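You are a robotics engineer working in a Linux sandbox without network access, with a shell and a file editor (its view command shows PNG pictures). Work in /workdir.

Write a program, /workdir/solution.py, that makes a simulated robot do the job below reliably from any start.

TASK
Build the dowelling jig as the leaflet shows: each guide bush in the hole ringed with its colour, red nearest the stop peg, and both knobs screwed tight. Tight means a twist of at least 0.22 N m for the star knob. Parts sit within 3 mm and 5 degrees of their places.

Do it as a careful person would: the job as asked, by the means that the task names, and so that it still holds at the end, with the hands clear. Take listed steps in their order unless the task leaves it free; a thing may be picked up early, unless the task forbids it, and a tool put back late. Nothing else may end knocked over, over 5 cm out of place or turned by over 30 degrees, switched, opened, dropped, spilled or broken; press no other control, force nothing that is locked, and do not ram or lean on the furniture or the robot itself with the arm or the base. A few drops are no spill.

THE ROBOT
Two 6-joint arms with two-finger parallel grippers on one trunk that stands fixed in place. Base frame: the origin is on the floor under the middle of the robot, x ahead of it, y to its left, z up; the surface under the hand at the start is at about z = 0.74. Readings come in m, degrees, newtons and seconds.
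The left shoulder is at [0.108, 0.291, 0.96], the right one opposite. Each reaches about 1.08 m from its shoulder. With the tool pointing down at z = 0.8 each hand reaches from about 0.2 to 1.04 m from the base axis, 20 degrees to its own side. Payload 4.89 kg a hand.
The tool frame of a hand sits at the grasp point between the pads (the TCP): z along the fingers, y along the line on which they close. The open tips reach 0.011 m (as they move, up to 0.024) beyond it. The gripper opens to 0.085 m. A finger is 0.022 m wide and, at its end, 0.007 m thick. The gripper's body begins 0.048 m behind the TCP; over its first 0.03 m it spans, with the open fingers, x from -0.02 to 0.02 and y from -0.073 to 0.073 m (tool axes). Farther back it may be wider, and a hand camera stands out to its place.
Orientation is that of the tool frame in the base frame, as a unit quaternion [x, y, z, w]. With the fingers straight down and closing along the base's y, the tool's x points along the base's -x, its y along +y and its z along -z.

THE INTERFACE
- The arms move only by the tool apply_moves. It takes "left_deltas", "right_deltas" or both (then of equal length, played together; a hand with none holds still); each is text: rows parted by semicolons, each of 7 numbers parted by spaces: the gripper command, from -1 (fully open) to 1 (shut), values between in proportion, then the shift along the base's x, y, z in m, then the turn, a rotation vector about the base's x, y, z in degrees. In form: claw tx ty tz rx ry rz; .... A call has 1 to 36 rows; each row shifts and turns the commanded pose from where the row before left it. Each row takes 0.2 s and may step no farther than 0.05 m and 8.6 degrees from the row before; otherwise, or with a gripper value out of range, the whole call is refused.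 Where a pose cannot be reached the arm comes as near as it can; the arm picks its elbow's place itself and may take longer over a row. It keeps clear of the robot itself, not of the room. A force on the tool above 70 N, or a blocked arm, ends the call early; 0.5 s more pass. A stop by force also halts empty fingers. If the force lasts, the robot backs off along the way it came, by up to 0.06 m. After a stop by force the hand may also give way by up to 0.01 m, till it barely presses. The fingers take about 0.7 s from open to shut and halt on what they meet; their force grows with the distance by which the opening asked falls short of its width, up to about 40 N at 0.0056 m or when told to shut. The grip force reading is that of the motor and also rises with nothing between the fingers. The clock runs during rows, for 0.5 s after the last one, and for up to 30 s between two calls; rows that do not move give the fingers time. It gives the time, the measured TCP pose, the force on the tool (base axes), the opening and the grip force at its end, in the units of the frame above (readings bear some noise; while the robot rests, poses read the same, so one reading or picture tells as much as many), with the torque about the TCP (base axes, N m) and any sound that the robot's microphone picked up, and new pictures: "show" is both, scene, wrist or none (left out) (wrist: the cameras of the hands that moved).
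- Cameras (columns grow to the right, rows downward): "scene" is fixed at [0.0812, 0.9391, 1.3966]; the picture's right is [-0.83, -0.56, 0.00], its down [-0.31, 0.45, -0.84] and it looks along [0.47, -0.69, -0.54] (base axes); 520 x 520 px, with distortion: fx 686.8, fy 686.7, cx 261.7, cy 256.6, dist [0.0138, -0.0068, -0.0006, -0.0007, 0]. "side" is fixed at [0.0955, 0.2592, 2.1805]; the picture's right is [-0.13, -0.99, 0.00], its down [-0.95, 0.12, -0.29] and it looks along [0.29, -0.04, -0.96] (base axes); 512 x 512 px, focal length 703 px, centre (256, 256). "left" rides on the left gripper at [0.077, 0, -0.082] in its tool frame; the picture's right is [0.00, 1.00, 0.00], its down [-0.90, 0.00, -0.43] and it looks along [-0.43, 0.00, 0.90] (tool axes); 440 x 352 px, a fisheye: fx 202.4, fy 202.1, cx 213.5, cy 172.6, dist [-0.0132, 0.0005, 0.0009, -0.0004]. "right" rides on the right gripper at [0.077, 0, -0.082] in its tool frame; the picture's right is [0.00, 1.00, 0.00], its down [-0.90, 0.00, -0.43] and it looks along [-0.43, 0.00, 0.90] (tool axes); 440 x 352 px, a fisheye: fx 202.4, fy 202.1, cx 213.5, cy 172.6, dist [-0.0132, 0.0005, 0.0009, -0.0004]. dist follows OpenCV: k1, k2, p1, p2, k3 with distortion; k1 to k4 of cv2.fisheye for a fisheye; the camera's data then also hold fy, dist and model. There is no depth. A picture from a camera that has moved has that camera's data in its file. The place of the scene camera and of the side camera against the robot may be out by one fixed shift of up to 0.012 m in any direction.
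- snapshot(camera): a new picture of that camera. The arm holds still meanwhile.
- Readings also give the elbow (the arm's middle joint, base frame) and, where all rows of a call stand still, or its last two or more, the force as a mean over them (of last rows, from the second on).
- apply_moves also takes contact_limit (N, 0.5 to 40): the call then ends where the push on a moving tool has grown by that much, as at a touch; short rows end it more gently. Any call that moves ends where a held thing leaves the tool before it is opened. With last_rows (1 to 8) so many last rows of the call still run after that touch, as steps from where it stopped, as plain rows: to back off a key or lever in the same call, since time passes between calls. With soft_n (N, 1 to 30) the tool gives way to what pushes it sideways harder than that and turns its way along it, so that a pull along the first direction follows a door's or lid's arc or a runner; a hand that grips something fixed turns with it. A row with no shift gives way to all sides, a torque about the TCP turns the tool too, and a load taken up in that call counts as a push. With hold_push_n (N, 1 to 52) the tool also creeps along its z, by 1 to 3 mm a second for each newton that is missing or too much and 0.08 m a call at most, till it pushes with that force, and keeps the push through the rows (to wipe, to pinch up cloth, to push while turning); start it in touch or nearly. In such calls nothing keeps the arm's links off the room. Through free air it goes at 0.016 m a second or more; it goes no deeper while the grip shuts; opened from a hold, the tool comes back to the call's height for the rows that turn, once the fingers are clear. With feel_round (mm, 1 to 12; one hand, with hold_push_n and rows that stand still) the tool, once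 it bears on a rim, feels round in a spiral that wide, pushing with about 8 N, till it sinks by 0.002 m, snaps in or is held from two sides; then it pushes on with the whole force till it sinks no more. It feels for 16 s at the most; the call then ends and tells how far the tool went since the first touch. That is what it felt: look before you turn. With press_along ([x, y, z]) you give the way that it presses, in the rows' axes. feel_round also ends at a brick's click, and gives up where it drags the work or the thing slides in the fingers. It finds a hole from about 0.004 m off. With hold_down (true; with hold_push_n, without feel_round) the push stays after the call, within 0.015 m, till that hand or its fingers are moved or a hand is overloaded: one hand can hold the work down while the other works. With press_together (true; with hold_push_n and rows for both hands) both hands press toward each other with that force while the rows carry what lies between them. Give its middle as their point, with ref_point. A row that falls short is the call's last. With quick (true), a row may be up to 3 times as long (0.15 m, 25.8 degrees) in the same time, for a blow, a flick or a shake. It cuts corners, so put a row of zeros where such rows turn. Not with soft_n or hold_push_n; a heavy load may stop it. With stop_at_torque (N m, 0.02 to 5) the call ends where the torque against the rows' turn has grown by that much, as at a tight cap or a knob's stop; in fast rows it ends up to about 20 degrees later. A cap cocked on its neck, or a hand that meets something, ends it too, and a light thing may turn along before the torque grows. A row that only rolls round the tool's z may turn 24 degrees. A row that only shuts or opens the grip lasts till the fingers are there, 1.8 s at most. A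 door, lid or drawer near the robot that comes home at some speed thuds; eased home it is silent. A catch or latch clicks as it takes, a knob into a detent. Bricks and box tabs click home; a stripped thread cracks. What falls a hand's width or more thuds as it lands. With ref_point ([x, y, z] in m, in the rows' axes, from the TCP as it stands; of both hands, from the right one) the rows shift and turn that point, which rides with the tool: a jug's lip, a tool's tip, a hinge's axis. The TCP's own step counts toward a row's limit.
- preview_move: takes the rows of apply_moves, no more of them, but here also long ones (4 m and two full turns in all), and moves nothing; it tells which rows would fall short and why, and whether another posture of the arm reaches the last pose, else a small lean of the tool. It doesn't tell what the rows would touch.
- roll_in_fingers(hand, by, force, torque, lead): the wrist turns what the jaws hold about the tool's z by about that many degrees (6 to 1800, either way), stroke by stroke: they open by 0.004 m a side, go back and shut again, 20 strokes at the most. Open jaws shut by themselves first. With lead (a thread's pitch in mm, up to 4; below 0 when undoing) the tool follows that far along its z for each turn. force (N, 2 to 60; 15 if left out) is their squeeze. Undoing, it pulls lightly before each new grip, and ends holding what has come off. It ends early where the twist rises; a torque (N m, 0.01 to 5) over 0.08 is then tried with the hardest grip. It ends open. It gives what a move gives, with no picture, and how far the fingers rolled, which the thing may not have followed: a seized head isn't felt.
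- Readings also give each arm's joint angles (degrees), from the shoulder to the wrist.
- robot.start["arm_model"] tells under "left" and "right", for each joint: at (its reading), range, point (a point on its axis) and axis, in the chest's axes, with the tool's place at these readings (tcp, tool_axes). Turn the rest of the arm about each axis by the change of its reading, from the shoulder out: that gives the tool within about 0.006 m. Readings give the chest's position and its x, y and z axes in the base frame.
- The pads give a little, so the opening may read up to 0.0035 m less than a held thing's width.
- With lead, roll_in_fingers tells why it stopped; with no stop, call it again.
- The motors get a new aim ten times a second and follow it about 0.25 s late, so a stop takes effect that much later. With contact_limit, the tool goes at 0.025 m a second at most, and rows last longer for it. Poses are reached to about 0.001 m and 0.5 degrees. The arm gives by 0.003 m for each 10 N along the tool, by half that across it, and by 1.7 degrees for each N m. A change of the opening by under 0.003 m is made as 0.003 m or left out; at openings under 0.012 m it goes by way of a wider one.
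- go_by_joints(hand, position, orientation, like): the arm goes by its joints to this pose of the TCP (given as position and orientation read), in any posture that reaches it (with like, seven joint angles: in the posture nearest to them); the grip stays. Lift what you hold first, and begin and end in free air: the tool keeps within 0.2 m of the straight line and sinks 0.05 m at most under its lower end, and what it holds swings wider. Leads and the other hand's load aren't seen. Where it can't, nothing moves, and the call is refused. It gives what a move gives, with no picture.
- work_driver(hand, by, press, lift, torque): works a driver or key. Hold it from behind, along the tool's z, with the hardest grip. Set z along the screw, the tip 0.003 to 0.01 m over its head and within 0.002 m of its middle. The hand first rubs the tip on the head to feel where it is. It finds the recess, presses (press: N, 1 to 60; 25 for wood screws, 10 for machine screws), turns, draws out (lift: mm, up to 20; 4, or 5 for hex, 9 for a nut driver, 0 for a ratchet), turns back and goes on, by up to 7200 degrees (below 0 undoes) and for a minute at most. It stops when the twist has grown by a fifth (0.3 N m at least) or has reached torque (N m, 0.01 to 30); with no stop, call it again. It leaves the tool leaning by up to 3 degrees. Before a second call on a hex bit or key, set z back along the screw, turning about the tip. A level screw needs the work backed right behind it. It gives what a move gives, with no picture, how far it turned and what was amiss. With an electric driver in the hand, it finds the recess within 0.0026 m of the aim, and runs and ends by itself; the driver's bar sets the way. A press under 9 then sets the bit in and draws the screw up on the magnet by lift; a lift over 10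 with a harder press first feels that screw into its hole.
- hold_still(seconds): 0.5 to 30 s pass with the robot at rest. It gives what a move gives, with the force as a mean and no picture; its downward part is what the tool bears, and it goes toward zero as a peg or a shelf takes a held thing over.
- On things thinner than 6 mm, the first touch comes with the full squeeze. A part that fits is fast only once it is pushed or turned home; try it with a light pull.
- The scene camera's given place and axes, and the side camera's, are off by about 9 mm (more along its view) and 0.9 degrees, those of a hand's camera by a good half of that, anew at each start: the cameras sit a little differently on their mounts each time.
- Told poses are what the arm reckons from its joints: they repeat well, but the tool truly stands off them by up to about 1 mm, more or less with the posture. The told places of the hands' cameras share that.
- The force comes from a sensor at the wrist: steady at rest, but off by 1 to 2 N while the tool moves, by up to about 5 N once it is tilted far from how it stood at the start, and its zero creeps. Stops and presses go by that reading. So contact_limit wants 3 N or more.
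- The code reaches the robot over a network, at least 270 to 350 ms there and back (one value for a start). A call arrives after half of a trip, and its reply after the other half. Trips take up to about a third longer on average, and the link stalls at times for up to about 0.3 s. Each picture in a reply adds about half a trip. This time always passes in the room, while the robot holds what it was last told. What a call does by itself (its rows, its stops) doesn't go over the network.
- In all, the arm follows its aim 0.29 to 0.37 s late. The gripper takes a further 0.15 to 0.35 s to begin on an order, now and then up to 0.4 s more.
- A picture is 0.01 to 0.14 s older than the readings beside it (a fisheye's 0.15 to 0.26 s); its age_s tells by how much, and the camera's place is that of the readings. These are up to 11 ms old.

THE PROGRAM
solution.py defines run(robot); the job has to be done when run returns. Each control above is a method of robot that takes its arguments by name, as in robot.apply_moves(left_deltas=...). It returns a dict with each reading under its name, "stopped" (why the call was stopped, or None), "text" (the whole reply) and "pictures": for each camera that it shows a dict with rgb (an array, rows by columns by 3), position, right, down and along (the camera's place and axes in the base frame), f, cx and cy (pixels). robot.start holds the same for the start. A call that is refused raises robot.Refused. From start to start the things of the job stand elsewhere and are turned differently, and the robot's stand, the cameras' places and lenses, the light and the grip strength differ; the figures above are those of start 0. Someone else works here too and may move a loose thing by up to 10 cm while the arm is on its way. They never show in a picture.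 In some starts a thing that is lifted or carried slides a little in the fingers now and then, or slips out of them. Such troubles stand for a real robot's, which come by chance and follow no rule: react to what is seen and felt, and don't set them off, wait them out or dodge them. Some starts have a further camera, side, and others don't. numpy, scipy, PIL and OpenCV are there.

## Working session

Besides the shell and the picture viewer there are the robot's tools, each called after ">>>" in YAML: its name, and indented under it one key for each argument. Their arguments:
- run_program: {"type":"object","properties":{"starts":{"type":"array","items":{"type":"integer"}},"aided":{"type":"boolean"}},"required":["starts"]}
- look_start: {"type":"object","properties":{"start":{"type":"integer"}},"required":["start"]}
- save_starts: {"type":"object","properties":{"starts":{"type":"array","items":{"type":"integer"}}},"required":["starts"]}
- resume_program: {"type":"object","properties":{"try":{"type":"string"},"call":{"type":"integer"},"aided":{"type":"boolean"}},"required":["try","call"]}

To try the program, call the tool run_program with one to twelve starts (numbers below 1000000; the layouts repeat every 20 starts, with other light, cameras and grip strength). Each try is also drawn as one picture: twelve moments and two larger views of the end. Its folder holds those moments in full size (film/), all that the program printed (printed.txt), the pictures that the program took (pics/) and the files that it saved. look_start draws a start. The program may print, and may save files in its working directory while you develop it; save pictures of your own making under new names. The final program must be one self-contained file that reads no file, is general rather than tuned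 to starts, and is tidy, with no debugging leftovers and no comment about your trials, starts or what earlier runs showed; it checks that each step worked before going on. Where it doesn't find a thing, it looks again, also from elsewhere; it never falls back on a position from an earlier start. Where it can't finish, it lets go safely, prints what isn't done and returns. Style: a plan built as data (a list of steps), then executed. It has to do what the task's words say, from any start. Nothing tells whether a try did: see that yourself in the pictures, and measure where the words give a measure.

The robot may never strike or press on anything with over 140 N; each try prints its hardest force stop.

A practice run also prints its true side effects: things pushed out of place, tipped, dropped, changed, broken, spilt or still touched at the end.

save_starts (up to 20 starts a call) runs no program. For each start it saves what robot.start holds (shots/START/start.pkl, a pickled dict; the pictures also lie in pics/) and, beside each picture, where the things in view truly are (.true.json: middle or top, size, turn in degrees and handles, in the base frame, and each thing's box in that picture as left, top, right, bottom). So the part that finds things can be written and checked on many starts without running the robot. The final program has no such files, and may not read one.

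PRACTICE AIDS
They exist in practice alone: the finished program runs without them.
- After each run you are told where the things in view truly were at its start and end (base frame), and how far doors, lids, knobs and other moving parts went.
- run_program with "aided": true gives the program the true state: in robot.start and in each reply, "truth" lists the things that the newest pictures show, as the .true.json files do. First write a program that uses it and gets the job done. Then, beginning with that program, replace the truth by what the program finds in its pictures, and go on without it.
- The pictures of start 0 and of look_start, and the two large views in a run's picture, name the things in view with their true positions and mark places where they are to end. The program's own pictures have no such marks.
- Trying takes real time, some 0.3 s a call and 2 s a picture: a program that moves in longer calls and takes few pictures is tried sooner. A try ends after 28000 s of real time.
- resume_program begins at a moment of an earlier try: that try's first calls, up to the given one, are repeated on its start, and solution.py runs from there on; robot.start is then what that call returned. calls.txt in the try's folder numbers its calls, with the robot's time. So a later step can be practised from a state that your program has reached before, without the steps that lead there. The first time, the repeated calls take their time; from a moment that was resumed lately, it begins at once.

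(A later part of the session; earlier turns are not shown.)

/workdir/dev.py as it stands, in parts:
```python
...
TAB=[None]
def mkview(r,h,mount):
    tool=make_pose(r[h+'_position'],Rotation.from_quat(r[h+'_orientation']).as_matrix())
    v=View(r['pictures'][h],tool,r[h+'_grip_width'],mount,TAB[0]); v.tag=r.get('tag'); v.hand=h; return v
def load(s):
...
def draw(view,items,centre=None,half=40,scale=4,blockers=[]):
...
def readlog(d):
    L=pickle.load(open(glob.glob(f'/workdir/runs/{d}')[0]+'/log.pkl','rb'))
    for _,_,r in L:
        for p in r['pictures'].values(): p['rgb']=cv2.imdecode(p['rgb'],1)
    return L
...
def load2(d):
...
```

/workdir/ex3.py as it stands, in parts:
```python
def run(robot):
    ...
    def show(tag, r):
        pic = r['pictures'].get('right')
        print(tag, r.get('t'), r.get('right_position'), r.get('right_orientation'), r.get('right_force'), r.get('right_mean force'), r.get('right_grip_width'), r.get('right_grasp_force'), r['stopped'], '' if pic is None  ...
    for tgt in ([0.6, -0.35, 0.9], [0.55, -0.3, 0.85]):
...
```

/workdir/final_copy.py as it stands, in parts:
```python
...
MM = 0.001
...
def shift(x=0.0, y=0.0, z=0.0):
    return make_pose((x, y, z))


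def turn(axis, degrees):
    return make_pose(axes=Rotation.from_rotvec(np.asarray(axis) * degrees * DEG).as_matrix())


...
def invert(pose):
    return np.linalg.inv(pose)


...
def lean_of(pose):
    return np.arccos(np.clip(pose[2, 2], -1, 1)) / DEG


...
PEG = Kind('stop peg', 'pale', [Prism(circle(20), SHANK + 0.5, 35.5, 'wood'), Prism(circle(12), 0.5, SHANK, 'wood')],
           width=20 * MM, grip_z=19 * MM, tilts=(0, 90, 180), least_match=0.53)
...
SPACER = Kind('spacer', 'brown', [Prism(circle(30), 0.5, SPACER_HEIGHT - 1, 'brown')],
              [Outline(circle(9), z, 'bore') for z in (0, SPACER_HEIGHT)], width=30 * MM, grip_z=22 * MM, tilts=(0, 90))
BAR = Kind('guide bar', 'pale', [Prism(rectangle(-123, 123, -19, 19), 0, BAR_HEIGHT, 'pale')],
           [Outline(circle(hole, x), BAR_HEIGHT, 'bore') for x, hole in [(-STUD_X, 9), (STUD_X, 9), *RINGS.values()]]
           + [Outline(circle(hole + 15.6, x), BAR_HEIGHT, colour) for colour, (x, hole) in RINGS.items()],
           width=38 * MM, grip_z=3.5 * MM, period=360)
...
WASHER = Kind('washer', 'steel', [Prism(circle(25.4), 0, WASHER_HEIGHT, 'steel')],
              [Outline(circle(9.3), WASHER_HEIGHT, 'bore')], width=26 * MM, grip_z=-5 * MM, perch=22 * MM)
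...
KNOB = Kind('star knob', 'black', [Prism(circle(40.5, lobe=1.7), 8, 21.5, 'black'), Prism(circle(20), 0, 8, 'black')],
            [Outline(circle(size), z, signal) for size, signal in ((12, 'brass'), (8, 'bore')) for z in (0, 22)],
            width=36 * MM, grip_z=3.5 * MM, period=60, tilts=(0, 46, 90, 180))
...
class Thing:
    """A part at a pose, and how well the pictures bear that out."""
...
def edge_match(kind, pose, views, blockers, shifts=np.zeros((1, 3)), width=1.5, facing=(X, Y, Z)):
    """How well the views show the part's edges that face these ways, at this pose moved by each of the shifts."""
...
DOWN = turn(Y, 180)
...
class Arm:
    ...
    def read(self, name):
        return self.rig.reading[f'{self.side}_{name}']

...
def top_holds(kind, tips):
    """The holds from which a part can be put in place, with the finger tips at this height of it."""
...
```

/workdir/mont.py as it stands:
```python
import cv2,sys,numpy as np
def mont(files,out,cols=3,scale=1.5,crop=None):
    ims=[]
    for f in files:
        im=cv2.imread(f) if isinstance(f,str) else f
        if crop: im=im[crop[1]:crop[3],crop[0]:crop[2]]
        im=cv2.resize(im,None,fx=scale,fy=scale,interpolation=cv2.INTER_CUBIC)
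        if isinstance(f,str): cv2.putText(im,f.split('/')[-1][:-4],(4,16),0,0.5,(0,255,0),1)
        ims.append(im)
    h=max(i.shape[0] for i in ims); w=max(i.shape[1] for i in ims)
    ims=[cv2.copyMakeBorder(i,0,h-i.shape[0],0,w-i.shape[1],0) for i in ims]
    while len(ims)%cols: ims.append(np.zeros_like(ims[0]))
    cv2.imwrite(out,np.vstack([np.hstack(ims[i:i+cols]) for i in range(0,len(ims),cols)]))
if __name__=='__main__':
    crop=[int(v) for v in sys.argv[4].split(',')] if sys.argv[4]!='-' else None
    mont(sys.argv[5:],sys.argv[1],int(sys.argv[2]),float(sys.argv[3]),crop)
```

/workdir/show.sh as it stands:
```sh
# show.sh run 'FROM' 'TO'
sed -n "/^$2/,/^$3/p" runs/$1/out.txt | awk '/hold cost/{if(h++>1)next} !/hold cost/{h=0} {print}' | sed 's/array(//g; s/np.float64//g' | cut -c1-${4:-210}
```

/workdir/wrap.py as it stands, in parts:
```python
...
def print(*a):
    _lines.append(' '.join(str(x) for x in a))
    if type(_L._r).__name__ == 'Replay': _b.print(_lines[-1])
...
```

```bash
cd /workdir && cat t7.py; python3 - <<'E'
import pickle
L=pickle.load(open('runs/028_start205/log.pkl','rb'))
for i in range(165,205):
    n,kw,r=L[i]
    print(i,n,{k:(v if not k.endswith('deltas') else len(v.split(';'))) for k,v in kw.items()}, list(r['pictures']), r['right_position'], r['right_grip_width'], r['right_force'], (r['stopped'] or '')[:40])
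E
```

```text
from dev import *
d=sys.argv[1]; a,b=int(sys.argv[2]),int(sys.argv[3])
L=readlog(d); ims=[]
for i,(n,k,r) in enumerate(L):
    if a<=i<=b:
        for h,p in r['pictures'].items():
            im=p['rgb'][...,::-1].copy()
            cv2.putText(im,f'{i} {h} z={r[h+"_position"][2]:.3f}',(60,20),0,0.6,(0,255,255),2)
            ims.append(im)
n=4
while len(ims)%n: ims.append(ims[0]*0)
cv2.imwrite('v/m.png',np.vstack([np.hstack(ims[i:i+n]) for i in range(0,len(ims),n)]))
print(len(ims))
165 apply_moves {'show': 'wrist', 'right_deltas': 18} ['right'] [0.6913, -0.1807, 0.9204] 0.0349 [0.4, 0.1, 0.1] Traceback (most recent call last):
  File "<stdin>", line 5, in <module>
KeyError: 'right_position'
```

```bash
cd /workdir && cat dev.py; python3 - <<'E'
import pickle
L=pickle.load(open('runs/028_start205/log.pkl','rb'))
for i in range(165,205):
    n,kw,r=L[i]
    if 'right_position' not in r: print(i,n); continue
    print(i,n,{k:(v if not k.endswith('deltas') else len(v.split(';'))) for k,v in kw.items()}, list(r['pictures']), r['right_position'], r['right_grip_width'], r['right_force'], (r.get('stopped') or '')[:40])
E
```

```text
import glob,pickle,os,sys,types,numpy as np,cv2,time
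from mont import mont
src=''.join(open(f).read() for f in sorted(glob.glob('/workdir/src/[0-9]*.py')))
open('/workdir/v/sol.py','w').write(src)
sys.path.insert(0,'/workdir/v')
from sol import *
import sol
np.set_printoptions(precision=2,suppress=True,linewidth=170)
CAMR=Rotation.from_euler('xyz',[-25.52,0,90],degrees=True).as_matrix()
TAB=[None]
def mkview(r,h,mount):
    tool=make_pose(r[h+'_position'],Rotation.from_quat(r[h+'_orientation']).as_matrix())
    v=View(r['pictures'][h],tool,r[h+'_grip_width'],mount,TAB[0]); v.tag=r.get('tag'); v.hand=h; return v
def load(s):
    l=pickle.load(open(glob.glob(f'/workdir/runs/00[78]_start{s}')[0]+'/log.pkl','rb'))
    f=f'/workdir/v/cal2_{s}.pkl'
    if os.path.exists(f): M=pickle.load(open(f,'rb'))
    else:
        M={}
        for h in('left','right'):
            t=time.time()
            M[h],q=calibrate([mkview(r,h,np.zeros(6)) for r in l if r.get('tag') in('cal','survey')])
            old=pickle.load(open(f'/workdir/v/cal{s}.pkl','rb'))[h]
            print(s,h,(M[h]-old)/np.repeat((MM,DEG),3),round(q,2),round(time.time()-t,1))
        pickle.dump(M,open(f,'wb'))
    T=[]
    for r in l:
        for t in r.get('truth',[]):
            if not any(o['name']==t['name'] and np.linalg.norm(np.array(o['centre'])-t['centre'])<0.01 for o in T): T.append(t)
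    return [mkview(r,h,M[h]) for r in l[1:] for h in('left','right') if h in r['pictures']],T
KIND={'black jig base':BASE,'stop peg':PEG,'cherry fence':FENCE,'red guide bush':RED,'yellow guide bush':YELLOW,'blue guide bush':BLUE,'maple guide bar':BAR,'walnut spacer':SPACER,'wide washer':WASHER,'star knob':KNOB}
def true_pose(t): return flat_pose(*t['centre'][:2],t['foot_top_z'][0],t['yaw'])
def draw(view,items,centre=None,half=40,scale=4,blockers=[]):
    im=view.rgb[...,::-1].astype(np.uint8)
    c=view.project(np.array(centre)) if centre is not None else np.array([220,176])
    hx,hy=(half,half) if centre is not None else (220,176)
    A=np.array([[scale,0,(hx-c[0])*scale],[0,scale,(hy-c[1])*scale]],float)
    out=cv2.warpAffine(im,A,(int(2*hx*scale),int(2*hy*scale)),flags=cv2.INTER_CUBIC)
    for kind,pose in items:
        for name,P,S in visible_edges(kind,pose,view,blockers):
            for p in view.project(P)@A[:,:2].T+A[:,2]:
                cv2.circle(out,(int(round(p[0]*16)),int(round(p[1]*16))),14,(0,255,0),-1,cv2.LINE_AA,4)
    return out
def readlog(d):
    L=pickle.load(open(glob.glob(f'/workdir/runs/{d}')[0]+'/log.pkl','rb'))
    for _,_,r in L:
        for p in r['pictures'].values(): p['rgb']=cv2.imdecode(p['rgb'],1)
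    return L
def truth_of(layout):
    return load(20+layout%20)[1]
def load2(d):
    TAB[0]=None; L=readlog(d); P=[r for n,k,r in L[1:] if len(r['pictures'])==2][:9]
    f=f"/workdir/v/cal3_{d.replace('*','')}.pkl"
    if os.path.exists(f): M=pickle.load(open(f,'rb'))
    else:
        M={h:calibrate([mkview(r,h,np.zeros(6)) for r in P[1:]])[0] for h in('left','right')}; pickle.dump(M,open(f,'wb'))
    V=[mkview(r,h,M[h]) for r in P for h in('left','right')]
    TAB[0]=table_top(V)
    for v in V: v.refer_to(TAB[0])
    return V,L[0][2].get('truth') and all_truth(L[:10]) or truth_of(int(d.split('start')[1])),M,L
def all_truth(L):
    T=[]
    for _,_,r in L:
        for t in r.get('truth',[]):
            if not any(o['name']==t['name'] and np.linalg.norm(np.array(o['centre'])-t['centre'])<0.01 for o in T): T.append(t)
    return T
165 apply_moves {'show': 'wrist', 'right_deltas': 18} ['right'] [0.6913, -0.1807, 0.9204] 0.0349 [0.4, 0.1, 0.1] 
166 preview_move
167 apply_moves {'show': 'wrist', 'right_deltas': 27} ['right'] [0.7076, -0.2389, 0.8392] 0.0468 [0.0, 0.1, 0.2] 
168 apply_moves {'show': 'wrist', 'right_deltas': 5} ['right'] [0.7066, -0.2393, 0.7896] 0.0468 [0.5, 0.3, 0.0] 
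169 apply_moves {'show': 'none', 'right_deltas': 7, 'contact_limit': 5} [] [0.7069, -0.2394, 0.7662] 0.0468 [0.3, 0.3, 0.1] 
170 apply_moves {'right_deltas': 5} [] [0.7069, -0.2394, 0.7665] 0.0351 [0.3, 0.5, 0.3] 
171 apply_moves {'show': 'none', 'right_deltas': 5, 'contact_limit': 8} [] [0.7066, -0.2394, 0.7864] 0.0351 [0.4, 0.0, -0.6] 
172 apply_moves {'show': 'wrist', 'right_deltas': 15} ['right'] [0.6842, 0.0441, 0.9398] 0.0351 [0.3, 0.1, -0.3] 
173 apply_moves {'show': 'wrist', 'right_deltas': 7} ['right'] [0.7036, 0.0418, 0.8734] 0.0351 [0.1, 0.2, -0.1] 
174 apply_moves {'show': 'none', 'right_deltas': 4} [] [0.703, 0.0421, 0.8633] 0.0351 [0.3, 0.3, 0.0] 
175 apply_moves {'show': 'none', 'right_deltas': 8, 'contact_limit': 6} [] [0.7032, 0.0429, 0.8554] 0.0351 [0.3, 0.8, 0.5] stopped in row 5 (right hand): the force
176 apply_moves {'show': 'none', 'right_deltas': 6, 'contact_limit': 6} [] [0.7029, 0.0428, 0.8553] 0.0351 [0.9, 0.7, 0.7] stopped in row 3 (right hand): the force
177 apply_moves {'show': 'none', 'right_deltas': 3, 'hold_push_n': 10, 'feel_round': 4} [] [0.7038, 0.0424, 0.8551] 0.0351 [0.1, 6.5, 6.6] 
178 apply_moves {'show': 'none', 'right_deltas': 5, 'contact_limit': 6} [] [0.7037, 0.0424, 0.8552] 0.0351 [0.2, 4.1, 0.0] stopped in row 3 (right hand): the force
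179 apply_moves {'show': 'none', 'right_deltas': 20} [] [0.3994, -0.4824, 1.0004] 0.0351 [0.3, 0.2, -0.4] 
180 apply_moves {'show': 'wrist', 'left_deltas': 19} ['left'] [0.3999, -0.4822, 1.0005] 0.0351 [0.3, 0.4, -0.5] 
181 apply_moves {'show': 'wrist', 'left_deltas': 11} ['left'] [0.3998, -0.4823, 1.0005] 0.0351 [0.2, 0.2, -0.1] 
182 apply_moves {'show': 'wrist', 'left_deltas': 11} ['left'] [0.3998, -0.4823, 1.0005] 0.0351 [0.2, 0.8, -0.2] 
183 apply_moves {'show': 'none', 'left_deltas': 16} [] [0.3997, -0.4821, 1.0005] 0.0351 [0.0, 0.5, -0.2] 
184 apply_moves {'show': 'wrist', 'right_deltas': 19} ['right'] [0.6843, 0.0444, 0.9393] 0.0351 [0.6, 0.1, 0.0] 
185 apply_moves {'show': 'wrist', 'right_deltas': 7} ['right'] [0.7033, 0.0408, 0.8708] 0.0351 [0.0, 0.3, -0.1] 
186 apply_moves {'show': 'none', 'right_deltas': 4} [] [0.702, 0.0404, 0.8606] 0.0351 [0.1, 0.3, 2.6] 
187 apply_moves {'show': 'none', 'right_deltas': 8, 'contact_limit': 6} [] [0.7026, 0.0416, 0.8559] 0.0351 [1.9, 2.1, 0.3] stopped in row 4 (right hand): the force
188 apply_moves {'show': 'none', 'right_deltas': 7, 'contact_limit': 6} [] [0.7025, 0.0415, 0.8558] 0.0351 [1.0, 0.6, 0.3] stopped in row 3 (right hand): the force
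189 apply_moves {'show': 'none', 'right_deltas': 3, 'hold_push_n': 10, 'feel_round': 4} [] [0.7028, 0.0417, 0.8556] 0.0351 [-2.7, 5.6, 9.3] 
190 apply_moves {'show': 'none', 'right_deltas': 7, 'contact_limit': 6} [] [0.703, 0.0415, 0.8557] 0.0351 [0.1, 3.4, 0.6] stopped in row 3 (right hand): the force
191 apply_moves {'show': 'none', 'right_deltas': 13} [] [0.5399, -0.0026, 0.7833] 0.0351 [0.4, 0.6, -0.2] 
192 apply_moves {'show': 'none', 'right_deltas': 8, 'contact_limit': 5} [] [0.5404, 0.0, 0.7685] 0.0351 [0.2, 0.8, 0.6] stopped in row 8 (right hand): the force
193 apply_moves {'show': 'none', 'right_deltas': 8, 'hold_push_n': 5} [] [0.5407, 0.0002, 0.7684] 0.0351 [-0.2, 0.0, 4.6] 
194 apply_moves {'right_deltas': 5} [] [0.5407, 0.0002, 0.7685] 0.0452 [0.2, 0.5, -0.2] 
195 apply_moves {'show': 'none', 'right_deltas': 19} [] [0.3998, -0.4801, 0.9977] 0.0452 [0.0, 0.6, -0.4] 
196 apply_moves {'show': 'wrist', 'left_deltas': 16} ['left'] [0.4, -0.4799, 0.9978] 0.0452 [0.2, 0.6, -0.2] 
197 apply_moves {'show': 'wrist', 'left_deltas': 16} ['left'] [0.3999, -0.48, 0.9978] 0.0452 [0.1, 0.6, -0.2] 
198 apply_moves {'show': 'none', 'left_deltas': 14} [] [0.4001, -0.4799, 0.9978] 0.0452 [0.2, 0.2, -0.1] 
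199 apply_moves {'show': 'wrist', 'left_deltas': 12, 'right_deltas': 12} ['right', 'left'] [0.4194, -0.1602, 0.95] 0.0452 [0.0, 0.5, -0.3] 
200 apply_moves {'show': 'wrist', 'left_deltas': 10, 'right_deltas': 10} ['right', 'left'] [0.4203, -0.4196, 0.9497] 0.0452 [0.2, 0.7, 0.1] 
201 apply_moves {'show': 'wrist', 'left_deltas': 16, 'right_deltas': 16} ['right', 'left'] [0.551, -0.3197, 0.9498] 0.0452 [0.5, 0.4, 0.0] 
202 apply_moves {'show': 'wrist', 'left_deltas': 16, 'right_deltas': 16} ['right', 'left'] [0.5998, -0.32, 0.9505] 0.0452 [0.4, 0.4, -0.1] 
203 apply_moves {'show': 'wrist', 'left_deltas': 16, 'right_deltas': 16} ['right', 'left'] [0.5507, -0.3199, 0.9498] 0.0452 [0.6, 0.8, -0.2] 
204 apply_moves {'show': 'wrist', 'left_deltas': 16, 'right_deltas': 16} ['right', 'left'] [0.5999, -0.1406, 0.9501] 0.0452 [0.2, 0.1, -0.1] 
```

```bash
cd /workdir && python3 - <<'E'
from dev import *
L=readlog('028_start205')
ims=[]
for i in (167,168,172,173,184,185):
    p=L[i][2]['pictures']['right']
    im=p['rgb'][...,::-1][90:290,110:320].copy(); im=cv2.resize(im,None,fx=2.4,fy=2.4,interpolation=cv2.INTER_CUBIC)
    cv2.putText(im,str(i),(10,20),0,0.6,(0,255,255),2); ims.append(im)
cv2.imwrite('v/m.png',np.vstack([np.hstack(ims[:3]),np.hstack(ims[3:])]))
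E
ls runs/028_start205 runs/028_start205/film | head -40
```

```text
runs/028_start205:
calls.txt
film
film.png
log.pkl
out.txt
pics
printed.txt
solution.py

runs/028_start205/film:
00_0s.png
01_78s.png
02_106s.png
03_153s.png
04_219s.png
05_276s.png
06_386s.png
07_484s.png
08_684s.png
09_1008s.png
10_1135s.png
11_1321s.png
```

View /workdir/v/m.png

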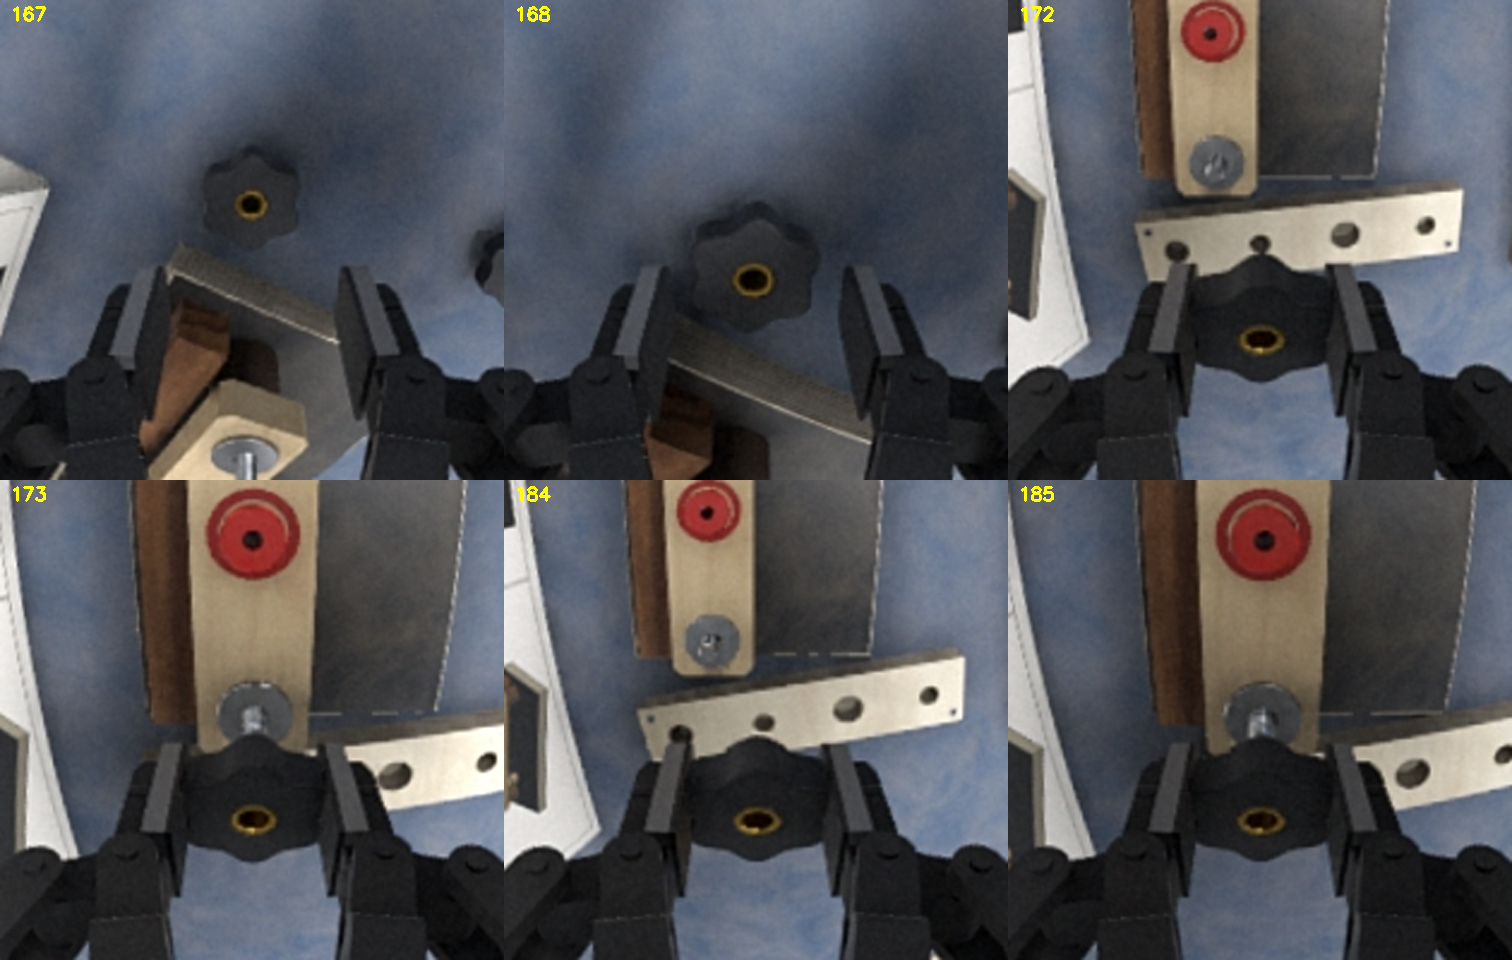

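```bash
cd /workdir && python3 - <<'E'
from dev import *
V,T,M,L=load2('028_start205')
hold=top_holds(KNOB,KNOB.grip_z)[0]
idx=[i for i,(n,k,r) in enumerate(L) if i>165 and 'right' in r['pictures'] and abs(r['right_grip_width']-0.0351)<0.0002 and r['right_grasp_force']>20]
print(idx)
ims=[]
for i in idx[:8]:
    v=mkview(L[i][2],'right',M['right'])
    pose=v.tool@invert(hold.pose); way=v.tool[:3,2]
    slides=np.arange(-7,7.1,1)*MM
    m=edge_match(KNOB,pose,[v],[],np.outer(slides,way),width=2.0,facing=[way])
    m2=edge_match(KNOB,pose,[v],[],np.outer(slides,way),width=1.5)
    print(i,m,'\n   ',m2)
    ims.append(draw(v,[(KNOB,pose)],Thing(KNOB,pose).middle,half=50,scale=4))
cv2.imwrite('v/m.png',np.vstack([np.hstack(ims[:4]),np.hstack(ims[4:8])]))
E
```

```text
[172, 173, 184, 185, 235, 236, 251, 252]
172 [0.15 0.14 0.23 0.39 0.48 0.51 0.47 0.35 0.3  0.23 0.18 0.13 0.07 0.07 0.07] 
    [0.14 0.12 0.17 0.32 0.47 0.48 0.39 0.28 0.21 0.15 0.12 0.07 0.04 0.05 0.05]
173 [0.12 0.13 0.23 0.38 0.48 0.51 0.46 0.35 0.3  0.22 0.18 0.14 0.07 0.06 0.05] 
    [0.13 0.13 0.18 0.33 0.48 0.49 0.39 0.28 0.21 0.15 0.12 0.08 0.04 0.04 0.04]
184 [0.15 0.28 0.39 0.47 0.43 0.41 0.33 0.27 0.21 0.17 0.12 0.11 0.08 0.07 0.04] 
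    [0.11 0.24 0.37 0.48 0.41 0.34 0.25 0.18 0.12 0.11 0.07 0.07 0.05 0.05 0.03]
185 [0.1  0.22 0.33 0.44 0.46 0.39 0.35 0.28 0.24 0.2  0.16 0.1  0.09 0.09 0.08] 
    [0.09 0.17 0.3  0.43 0.43 0.35 0.27 0.19 0.14 0.12 0.1  0.06 0.06 0.07 0.06]
235 [0.03 0.07 0.12 0.17 0.24 0.39 0.54 0.73 0.8  0.61 0.42 0.19 0.06 0.02 0.03] 
    [0.02 0.05 0.11 0.2  0.27 0.34 0.45 0.6  0.67 0.54 0.34 0.15 0.07 0.04 0.03]
236 [0.03 0.06 0.09 0.11 0.16 0.27 0.44 0.65 0.81 0.66 0.46 0.24 0.08 0.04 0.05] 
    [0.02 0.04 0.08 0.13 0.18 0.25 0.39 0.55 0.7  0.59 0.4  0.19 0.09 0.06 0.05]
251 [0.05 0.05 0.06 0.07 0.11 0.22 0.37 0.57 0.66 0.57 0.43 0.22 0.09 0.04 0.03] 
    [0.05 0.05 0.07 0.09 0.11 0.19 0.33 0.48 0.57 0.52 0.35 0.2  0.09 0.04 0.03]
252 [0.05 0.07 0.11 0.14 0.19 0.28 0.41 0.62 0.75 0.67 0.49 0.25 0.09 0.03 0.02] 
    [0.03 0.08 0.11 0.16 0.18 0.24 0.35 0.54 0.65 0.58 0.39 0.19 0.08 0.03 0.02]
```

View /workdir/v/m.png

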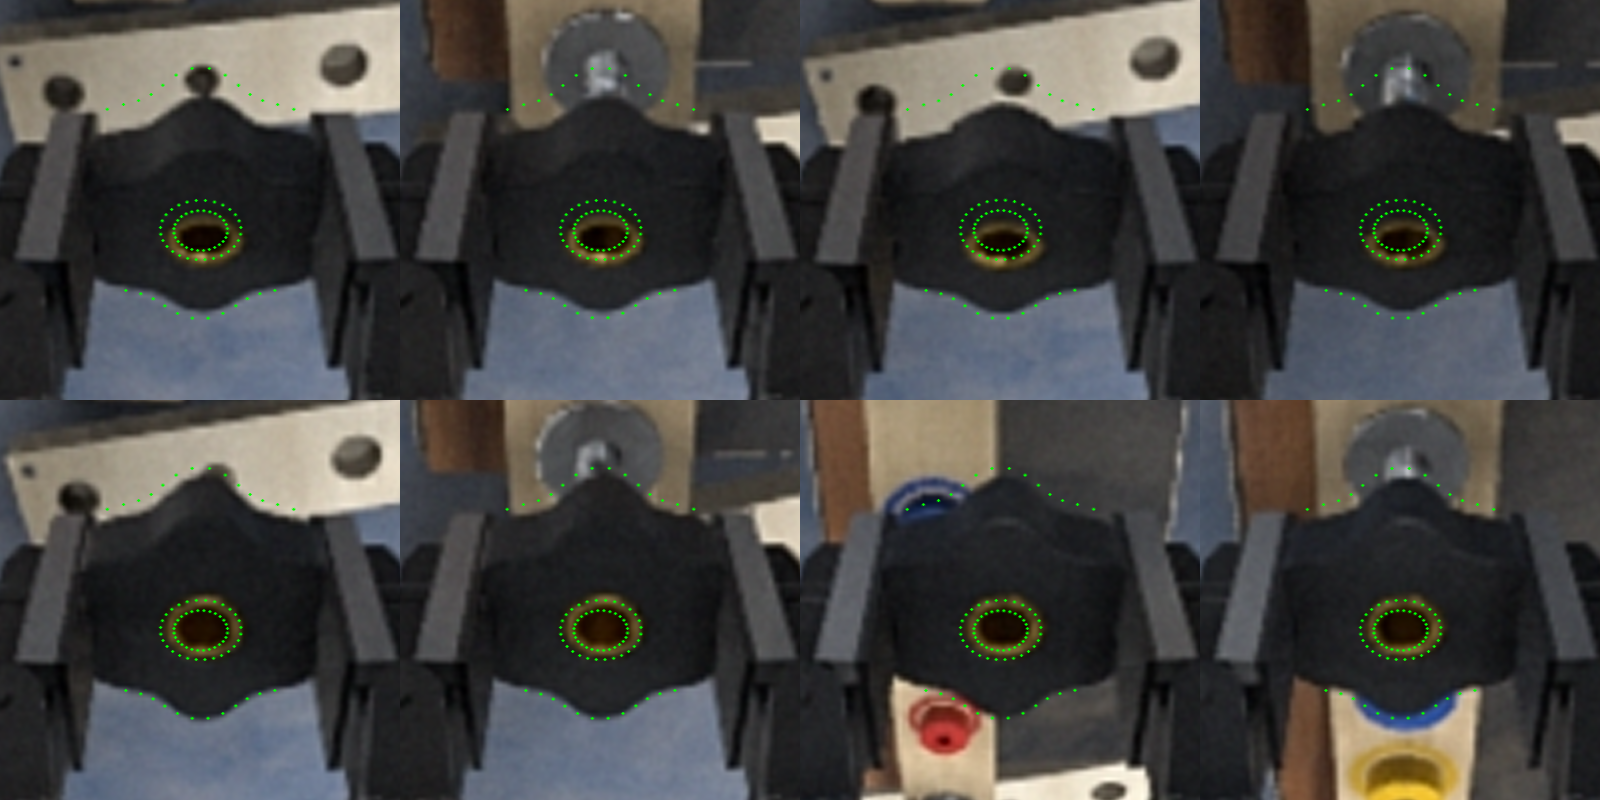

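```bash
cd /workdir && cat fake.py; ls runs | tail -60 | tr '\n' ' '; free -m; df -h . | tail -1
```

```text
# dry run: kinematic robot, pictures from a recorded survey, to catch coding slips
from dev import *
import solution
class Replay:
    Refused=Exception
    def __init__(s,d):
        s.L=readlog(d); s.start=s.L[0][2]; s.i=0
    def __getattr__(s,n):
        def f(**kw):
            s.i+=1
            if s.i>=len(s.L) or s.L[s.i][0]!=n: raise SystemExit(f'log ends at {s.i} {n} {kw}')
            return s.L[s.i][2]
        return f
if __name__=='__main__': solution.run(Replay(sys.argv[1]))
011_start63 011_start65 011_start68 011_start77 011_start78 012_start80 012_start81 012_start82 012_start83 012_start89 012_start91 013_start101 013_start103 013_start104 013_start105 013_start106 013_start107 013_start110 013_start113 014_start108 014_start112 014_start114 014_start115 014_start116 014_start117 014_start118 014_start119 014_start126 015_start127 015_start128 016_start129 016_start134 016_start135 016_start138 017_start122 017_start138 018_start138 019_start138 020_start123 020_start131 021_start123 021_start131 022_start14 023_start14 024_start140 024_start142 025_start14 026_start142 026_start145 027_start108 028_start200 028_start201 028_start202 028_start203 028_start204 028_start205 028_start206 028_start207 028_start208 028_start209                total        used        free      shared  buff/cache   available
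Mem:            3984         376        3401          13         446        3608
Swap:              0           0           0
/dev/vda        252G  5.9G   76G   8% /
```

```bash
cd /workdir && cat > t31.py <<'E'
from dev import *
import re
K={'STOP PEG':'PEG','FIRST SPACER':'SPACER','SECOND SPACER':'SPACER','RED BUSH':'RED','YELLOW BUSH':'YELLOW','BLUE BUSH':'BLUE','FIRST WASHER':'WASHER','SECOND WASHER':'WASHER','FIRST KNOB':'KNOB','SECOND KNOB':'KNOB','FENCE':'FENCE','GUIDE BAR':'BAR'}
for d in sorted(os.listdir('runs'),reverse=True):
    if d[:3] not in sys.argv[1].split(',') or not os.path.exists(f'runs/{d}/out.txt') or os.path.exists(f'v/held_{d}.pkl'): continue
    heads=[(int(m[2]),K[m[1]]) for m in re.finditer(r'^([A-Z ]+) (\d+) [\d.]+$',open(f'runs/{d}/out.txt').read(),re.M) if m[1] in K]
    if not heads: continue
    try: V,T,M,L=load2(d)
    except Exception as e: print(d,e); continue
    out=[]
    for i,(n,k,r) in enumerate(L):
        kind=[k for j,k in heads if j<=i]
        for h in r['pictures']:
            if kind and r[h+'_grasp_force']>15 and r[h+'_grip_width']>0.012:
                rr={k:v for k,v in r.items() if k.startswith(h)}; rr['pictures']={h:r['pictures'][h]}
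                out.append((d,i,kind[-1],h,rr,M[h],TAB[0]))
    pickle.dump(out,open(f'v/held_{d}.pkl','wb')); print(d,len(out),flush=True)
E
nohup python3 t31.py 028,027,016,015,014,013 > v/t31.log 2>&1 &
sleep 100; cat v/t31.log
```

```text
028_start209 25
028_start208 136
028_start207 24
028_start206 20
028_start205 28
028_start204 24
028_start203 24
028_start202 25
028_start201 24
028_start200 25
016_start138 28
016_start135 27
016_start134 26
016_start129 26
015_start128 7
015_start127 10
014_start126 24
014_start119 24
014_start118 24
014_start117 24
014_start116 24
014_start115 2
014_start114 30
014_start112 24
014_start108 24
013_start113 24
013_start110 24
```

```bash
cd /workdir && for s in 201 202 203; do echo "== $s"; bash show.sh 028_start$s 'GUIDE BAR' 'RED BUSH' 170; done
```

```text
== 201
GUIDE BAR 66 235.5
  hold cost 8.00 left 0 [-16.84   0.    28.48] 48
  seen 0.93 [0.11 0.46] 0
  seen 0.92 [-0.15  0.15] 0
  at [ 0.57  0.3  -0.5 ] None
  grip 0.0381 30.1
Trouble: the guide bar is held aslant.
  DROP stopped in row 24 (left hand): the held thing left the tool; the commanded pose is now the measured one [ 630.12 -193.74  769.9 ]
Trouble: the guide bar slipped out of the fingers.
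guide bar [(0.74, [ 630.11, -194.69,  749.  ]), 0)]
  again [(0.83, [ 630.06, -194.68,  749.  ]), 0), (0.1, [491.2 , 152.62, 767.  ]), 0), (0.09, [628.97, 177.2 , 767.  ]), 0)]
  hold cost 0.08 right -103 [25.  -0.  26.3] 48
  seen 0.91 [ 0.37 -0.41] 0
  seen 0.93 [-0.19 -0.17] 0
  at [0.06 0.21 0.73] None
  grip 0.0381 30.9
  load 0.82 [ 0.26 -0.18 -0.03] [-0.   -0.42  0.18] 0.0381
  jig 0.86 [-0.02 -0.15] -0.07 [0.06]
  load 0.85 [ 0.36  0.26 -0.41] [ 0.01 -0.05 -0.05] 0.0381
  jig 0.80 [0.02 0.18] 0.04 [0.09]
  lowered [-0.01 -0.34  0.22] [0.28 0.26 0.03] [-0.6, -0.2, 3.5] -0.02 0.0381 []
  lowered [ 0.01 -0.44  0.22] [0.28 0.26 0.03] [-1.6, -0.9, 6.6] 0.0 0.0381 []
  pushed [-0.06 -0.56  0.22] [0.28 0.26 0.03] [-2.9, -1.6, 11.0] -0.02 0.0381 []
  jig 0.58 [0.47 0.29] 0.04 [0.28]
  placed 0.87 [ 0.4  -0.06  0.11] 0.5
RED BUSH 103 408.2
== 202
GUIDE BAR 67 234.8
  hold cost 0.19 left 24 [-25.    0.   26.3] 48
  seen 0.73 [0.21 0.36] 0
  seen 0.75 [-0.3   0.07] 0
  at [-0.09  0.08 -0.15] None
  grip 0.0381 21.3
  load 0.79 [ 1.22 -0.35 -0.03] [-0.02 -0.02  0.13] 0.0381
  jig 0.29 [-8.47  1.53] -0.39 [0.]
  DROP stopped in row 22 (left hand): the held thing left the tool; the commanded pose is now the measured one [424.32 443.2  978.89]
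Trouble: the guide bar slipped out of the fingers.
guide bar [(0.56, [426.02, 388.59, 749.  ]), 0)]
  again [(0.65, [425.99, 388.78, 749.  ]), 0), (0.13, [487.57, 230.24, 767.  ]), 0), (0.09, [ 352.27, -173.81,  772.91]), 0)]
  hold cost 0.19 left -46 [-25.    0.   26.3] 48
  seen 0.73 [-0.03  0.17] 0
  seen 0.73 [0.39 0.1 ] 0
  at [-0.38 -0.42  0.15] None
  grip 0.0381 22.2
  load 0.74 [ 1.52 -0.14  7.58] [0.   6.15 0.04] 0.0381
  jig 0.46 [-10.03   1.28] -0.12 [0.]
  load 0.74 [ 0.11 -0.11  0.27] [ 0.01  0.56 -0.07] 0.0381
  jig 0.46 [9.73 0.45] 0.02 [0.28]
  lowered [0.31 0.13 0.17] [-0.13  0.17 -0.23] [2.1, -0.7, 1.0] 0.01 0.0381 ['stopped in rowthe tool changed by as much as was a']
  lowered [0.31 0.13 0.17] [-0.13  0.17 -0.23] [1.3, -0.4, 2.8] 0.02 0.0381 []
  pushed [0.31 0.23 0.17] [-0.13  0.17 -0.23] [-0.8, 1.9, 12.6] -0.03 0.0381 []
  jig 0.53 [ 0.18 -0.19] 0.06 [0.22]
  placed 0.67 [ 0.71 -0.03  0.81] 1.2
RED BUSH 104 404.0
== 203
GUIDE BAR 91 252.8
  hold cost 0.08 left -94 [-25.    0.   26.3] 48
  seen 0.79 [-0.1  -0.37] 0
  seen 0.85 [ 0.42 -0.16] 0
  at [0.14 0.19 0.24] None
  grip 0.038 26.9
  DROP stopped in row 5 (left hand): the held thing left the tool; the commanded pose is now the measured one [624.99 313.42 921.97]
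Trouble: the guide bar slipped out of the fingers.
guide bar [(0.66, [628.95, 334.8 , 749.  ]), 0)]
  again [(0.73, [628.47, 334.84, 749.  ]), 0), (0.15, [334.61, 102.61, 749.  ]), 0), (0.09, [ 370.77, -238.32,  749.  ]), 0)]
  hold cost 0.08 left -89 [-25.    0.   26.3] 48
  seen 0.80 [ 0.11 -0.21] 0
  seen 0.84 [ 0.19 -0.07] 0
  at [-0.08 -0.68  0.37] None
  grip 0.038 26.6
  load 0.83 [-0.21  1.14  2.74] [0.08 2.06 0.31] 0.038
  jig 0.50 [3.03 0.24] -0.59 [0.06]
  load 0.84 [0.19 0.08 0.36] [ 0.    0.16 -0.11] 0.038
  jig 0.45 [-0.23 -0.73] 0.53 [0.1]
  lowered [0.78 0.14 0.25] [ 0.18  0.04 -0.12] [-0.6, 0.1, 1.4] 0.04 0.038 ['stopped in rowthe tool changed by as much as was a']
  lowered [0.78 0.14 0.25] [ 0.18  0.04 -0.12] [-1.0, 0.4, 3.7] 0.04 0.038 []
  pushed [0.78 0.24 0.25] [ 0.18  0.04 -0.12] [-2.5, 1.6, 10.5] 0.02 0.038 []
  jig 0.68 [-0.34  0.25] 0.07 [0.18]
  placed 0.76 [0.84 0.54 0.33] 1.3
RED BUSH 127 407.5
```

```bash
cd /workdir && cat v/t31.log | wc -l; cat > t32.py <<'E'
from dev import *
rows=[]
for f in sorted(glob.glob('v/held_*.pkl')):
    for d,i,kn,h,r,mount,tab in pickle.load(open(f,'rb')):
        kind=getattr(sol,kn)
        if kind.long or (d=='028_start208' and i>215): continue
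        TAB[0]=tab; v=mkview(r,h,mount)
        if lean_of(v.tool@DOWN)>8 or abs(v.opening-kind.width)>3*MM: continue
        t0=time.time()
        pose=v.tool@invert(top_holds(kind,kind.grip_z)[0].pose); way=v.tool[:3,2]; mid=Thing(kind,pose).middle
        slides=np.arange(-7,7.1,0.5)*MM; tilts=np.arange(-30,31,5)
        m=np.array([edge_match(kind,shift(*mid)@turn(v.tool[:3,1],t)@shift(*-mid)@pose,[v],[],np.outer(slides,way),width=2.0,facing=[way]) for t in tilts])
        a,b=np.unravel_index(m.argmax(),m.shape)
        rows.append((d,i,kn,tilts[a],slides[b]/MM,m.max(),m[6].max(),slides[m[6].argmax()]/MM,m[5:8].max(),time.time()-t0))
pickle.dump(rows,open('v/t32.pkl','wb'))
print(len(rows),np.mean([r[-1] for r in rows]))
for kn in ('PEG','SPACER','RED','YELLOW','BLUE','WASHER','KNOB'):
    R=[r for r in rows if r[2]==kn]
    print(kn,len(R),'tilts',np.unique([r[3] for r in R],return_counts=True),'gain pct',np.percentile([r[5]-r[6] for r in R],(50,90,99)))
for r in rows:
    if r[5]-r[6]>0.06: print(*r[:5],np.array(r[5:9]))
E
python3 t32.py
```

```text
33
599 0.043866002300943875
PEG 64 tilts (array([-30,  -5,   0,   5,  10,  20,  25,  30]), array([ 5, 13, 27,  3,  1,  1,  5,  9])) gain pct [0.01 0.08 0.17]
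SPACER 120 tilts (array([-5,  0,  5]), array([ 2, 99, 19])) gain pct [0.   0.01 0.1 ]
RED 60 tilts (array([-5,  0,  5, 10, 15]), array([ 8, 31, 17,  3,  1])) gain pct [0.   0.02 0.07]
YELLOW 58 tilts (array([ 0,  5, 10]), array([15, 37,  6])) gain pct [0.01 0.03 0.07]
BLUE 60 tilts (array([ 5, 10, 15, 20]), array([16, 33, 10,  1])) gain pct [0.09 0.15 0.2 ]
WASHER 117 tilts (array([-15, -10,  -5,   0,   5,  10]), array([ 1,  4,  7, 38, 47, 20])) gain pct [0.01 0.03 0.06]
KNOB 120 tilts (array([-30, -25, -20, -15, -10,  -5,   0,   5,  10,  15]), array([ 1,  1,  2,  2,  2,  8, 76, 18,  6,  4])) gain pct [0.   0.17 0.33]
013_start101 75 SPACER 5 1.5 [0.92 0.71 0.5  0.92]
013_start101 76 SPACER 5 1.0 [0.88 0.77 0.   0.88]
013_start101 134 BLUE 10 0.0 [ 0.75  0.65 -1.    0.71]
013_start101 135 BLUE 15 0.0 [ 0.8   0.65 -0.5   0.75]
013_start103 148 BLUE 10 0.5 [0.83 0.69 0.   0.78]
013_start103 149 BLUE 15 0.5 [0.85 0.66 0.5  0.77]
013_start103 165 WASHER 10 -2.0 [ 0.66  0.6  -2.5   0.65]
013_start104 122 BLUE 10 0.5 [0.81 0.68 0.5  0.77]
013_start104 123 BLUE 15 0.5 [0.83 0.62 1.   0.73]
013_start105 133 BLUE 15 0.0 [ 0.81  0.64 -1.5   0.74]
013_start106 17 PEG -5 1.5 [0.49 0.42 1.   0.49]
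013_start107 130 BLUE 10 0.5 [0.75 0.65 0.5  0.71]
013_start107 131 BLUE 10 1.5 [0.72 0.62 0.   0.68]
013_start107 171 KNOB 5 5.5 [0.78 0.7  5.5  0.78]
013_start110 124 BLUE 10 1.5 [0.86 0.78 1.   0.84]
013_start110 125 BLUE 10 1.5 [0.86 0.74 1.   0.83]
013_start113 17 PEG -5 2.0 [0.57 0.49 1.   0.57]
013_start113 120 BLUE 10 0.0 [ 0.81  0.73 -0.5   0.78]
013_start113 121 BLUE 10 0.0 [0.76 0.62 0.   0.72]
014_start108 124 BLUE 10 3.0 [0.72 0.64 2.5  0.7 ]
014_start108 188 KNOB -20 7.0 [0.59 0.28 7.   0.33]
014_start108 189 KNOB -25 7.0 [0.65 0.34 7.   0.37]
014_start112 100 RED 15 1.5 [0.63 0.54 0.5  0.59]
014_start112 129 BLUE 15 0.5 [0.76 0.61 0.   0.7 ]
014_start112 185 KNOB 5 5.5 [0.83 0.74 4.5  0.83]
014_start112 186 KNOB 5 6.0 [0.81 0.71 5.5  0.81]
014_start114 130 BLUE 10 0.5 [0.92 0.84 0.5  0.91]
014_start114 190 KNOB -15 6.5 [0.35 0.16 7.   0.23]
014_start114 191 KNOB -15 6.5 [0.34 0.16 7.   0.23]
014_start114 197 KNOB -20 1.5 [0.43 0.27 6.5  0.31]
014_start114 198 KNOB -30 6.5 [0.43 0.28 6.   0.29]
014_start114 213 KNOB 5 6.0 [0.74 0.61 5.5  0.74]
014_start114 214 KNOB 10 6.5 [0.8  0.61 5.5  0.77]
014_start114 219 KNOB 10 6.0 [0.81 0.55 5.   0.69]
014_start114 220 KNOB 10 6.0 [0.77 0.58 5.   0.72]
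014_start116 21 PEG -30 4.5 [ 0.56  0.47 -0.5   0.51]
014_start116 126 BLUE 10 0.0 [ 0.87  0.78 -0.5   0.84]
014_start116 127 BLUE 10 -0.5 [0.89 0.76 0.   0.85]
014_start116 168 KNOB 10 2.5 [0.7  0.53 1.   0.66]
014_start117 123 BLUE 10 0.5 [0.74 0.64 0.   0.72]
014_start118 121 BLUE 10 1.5 [0.84 0.71 1.   0.8 ]
014_start119 27 PEG -30 -2.0 [0.57 0.35 0.   0.35]
014_start119 133 BLUE 10 2.0 [0.88 0.8  2.   0.86]
014_start119 134 BLUE 15 3.0 [0.83 0.69 2.5  0.78]
014_start126 17 PEG -5 0.0 [ 0.57  0.46 -0.5   0.57]
014_start126 126 BLUE 10 1.0 [0.79 0.66 0.5  0.76]
015_start127 37 KNOB -10 7.0 [0.75 0.52 7.   0.66]
016_start129 250 BLUE 10 0.5 [0.82 0.7  0.   0.79]
016_start134 261 BLUE 15 -0.5 [ 0.84  0.71 -0.5   0.79]
016_start134 263 BLUE 10 -0.5 [ 0.83  0.7  -1.    0.78]
016_start135 79 SPACER 5 1.0 [ 0.69  0.62 -0.5   0.69]
016_start135 140 BLUE 10 2.0 [0.87 0.77 1.5  0.85]
016_start135 141 BLUE 10 2.0 [0.9  0.83 1.5  0.89]
016_start135 258 KNOB -5 7.0 [0.8  0.67 7.   0.8 ]
016_start138 336 BLUE 10 -2.0 [ 0.82  0.72 -2.5   0.8 ]
016_start138 338 BLUE 10 -2.5 [ 0.83  0.69 -2.5   0.79]
028_start200 20 PEG -5 1.5 [0.52 0.45 1.   0.52]
028_start200 162 WASHER 10 0.0 [ 0.69  0.62 -0.5   0.67]
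028_start201 138 BLUE 10 0.0 [ 0.74  0.66 -0.5   0.71]
028_start201 139 BLUE 10 0.0 [0.75 0.61 0.5  0.7 ]
028_start202 127 YELLOW 10 0.0 [ 0.7   0.62 -0.5   0.68]
028_start202 142 BLUE 15 1.0 [0.81 0.69 0.5  0.75]
028_start202 143 BLUE 20 1.0 [0.81 0.61 1.   0.69]
028_start202 184 KNOB -10 -2.0 [ 0.73  0.64 -0.5   0.72]
028_start203 162 BLUE 10 0.0 [ 0.77  0.68 -0.5   0.75]
028_start203 163 BLUE 10 0.0 [ 0.81  0.69 -0.5   0.79]
028_start203 218 KNOB 5 -1.0 [ 0.69  0.62 -1.5   0.69]
028_start203 219 KNOB 5 -1.0 [ 0.67  0.58 -1.5   0.67]
028_start205 129 BLUE 10 1.5 [0.83 0.76 1.5  0.83]
028_start205 130 BLUE 10 1.5 [0.86 0.76 1.   0.84]
028_start205 172 KNOB 15 -0.5 [ 0.8   0.51 -2.    0.64]
028_start205 173 KNOB 15 -0.5 [ 0.8   0.51 -2.    0.64]
028_start205 184 KNOB 15 -1.5 [ 0.82  0.47 -4.    0.58]
028_start205 185 KNOB 15 -1.0 [ 0.8   0.47 -3.5   0.57]
028_start206 21 PEG -5 0.5 [0.59 0.47 0.5  0.59]
028_start206 141 BLUE 5 0.5 [0.83 0.76 0.   0.83]
028_start206 142 BLUE 10 1.0 [0.82 0.72 0.5  0.79]
028_start207 17 PEG -5 0.5 [0.55 0.45 0.5  0.55]
028_start207 125 BLUE 10 0.5 [0.84 0.7  0.5  0.8 ]
028_start208 18 PEG -30 -4.0 [ 0.58  0.44 -1.    0.44]
028_start208 147 BLUE 10 1.5 [0.76 0.69 0.5  0.74]
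028_start208 148 BLUE 15 1.5 [0.66 0.51 1.   0.6 ]
028_start209 161 BLUE 10 1.0 [0.84 0.68 1.   0.79]
028_start209 177 WASHER 10 -0.5 [0.69 0.57 0.   0.63]
```

```bash
cd /workdir && python3 - <<'E'
import pickle,glob
for f in sorted(glob.glob('runs/0[12]*/log.pkl')):
    try: L=pickle.load(open(f,'rb'))
    except Exception: continue
    if not isinstance(L[0],tuple): continue
    for i,(n,k,r) in enumerate(L):
        s=r.get('stopped') or ''
        if 'left the tool' in s:
            h='left' if '(left' in s else 'right'
            prev=[x[2][h+'_grip_width'] for x in L[max(i-3,0):i] if h+'_grip_width' in x[2]]
            nxt=[x[2][h+'_grip_width'] for x in L[i+1:i+3] if h+'_grip_width' in x[2]]
            print(f[5:-8],i,prev[-1:],r[h+'_grip_width'],r[h+'_grasp_force'],nxt,r[h+'_position'])
L=pickle.load(open('runs/028_start205/log.pkl','rb'))
for i in (177,189): print([l for l in L[i][2]['text'].split('\n') if not l.startswith(('left','right','t:','chest'))])
E
```

```text
011_start78 75 [0.0381] 0.0 27.2 [0.0, 0.0] [0.5516, 0.3128, 0.9404]
014_start114 120 [0.0249] 0.0 22.1 [0.0, 0.0] [0.5184, 0.3128, 0.9066]
014_start118 180 [0.0357] 0.0 19.8 [0.0, 0.0] [0.5297, -0.3252, 0.9392]
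015_start128 233 [0.0357] 0.0 19.9 [] [0.6483, -0.3906, 0.7668]
016_start134 135 [0.0217] 0.0 21.3 [0.0, 0.0] [0.7079, 0.1582, 0.7996]
018_start138 22 [0.022] 0.0 23.8 [] [0.334, 0.2561, 0.9378]
020_start123 79 [0.0293] 0.0 20.8 [0.0, 0.0] [0.5101, 0.0017, 0.9599]
026_start145 190 [0.038] 0.0 12.5 [0.0, 0.0] [0.6187, 0.3035, 0.9401]
026_start145 331 [0.0248] 0.0 31.4 [0.0, 0.0] [0.5395, 0.0067, 0.915]
028_start201 73 [0.0381] 0.0 20.9 [0.0, 0.0] [0.6302, -0.211, 0.79]
028_start202 75 [0.0381] 0.0 14.7 [0.0, 0.0] [0.401, 0.4478, 0.9962]
028_start203 98 [0.038] 0.0139 1.9 [0.0, 0.0] [0.6236, 0.3384, 0.9392]
028_start206 121 [0.0249] 0.0 24.3 [0.0, 0.0] [0.5076, 0.2943, 0.81]
028_start206 182 [0.0352] 0.0 16.7 [0.0, 0.0] [0.6091, -0.2131, 0.9396]
028_start208 189 [0.0353] 0.0 34.0 [0.0, 0.0] [0.4683, -0.0029, 0.9403]
['the right tool went since the first touch: [0.0006, -0.0003, 0.0]']
['the right tool went since the first touch: [0.0003, 0.0002, -0.0002]']
```

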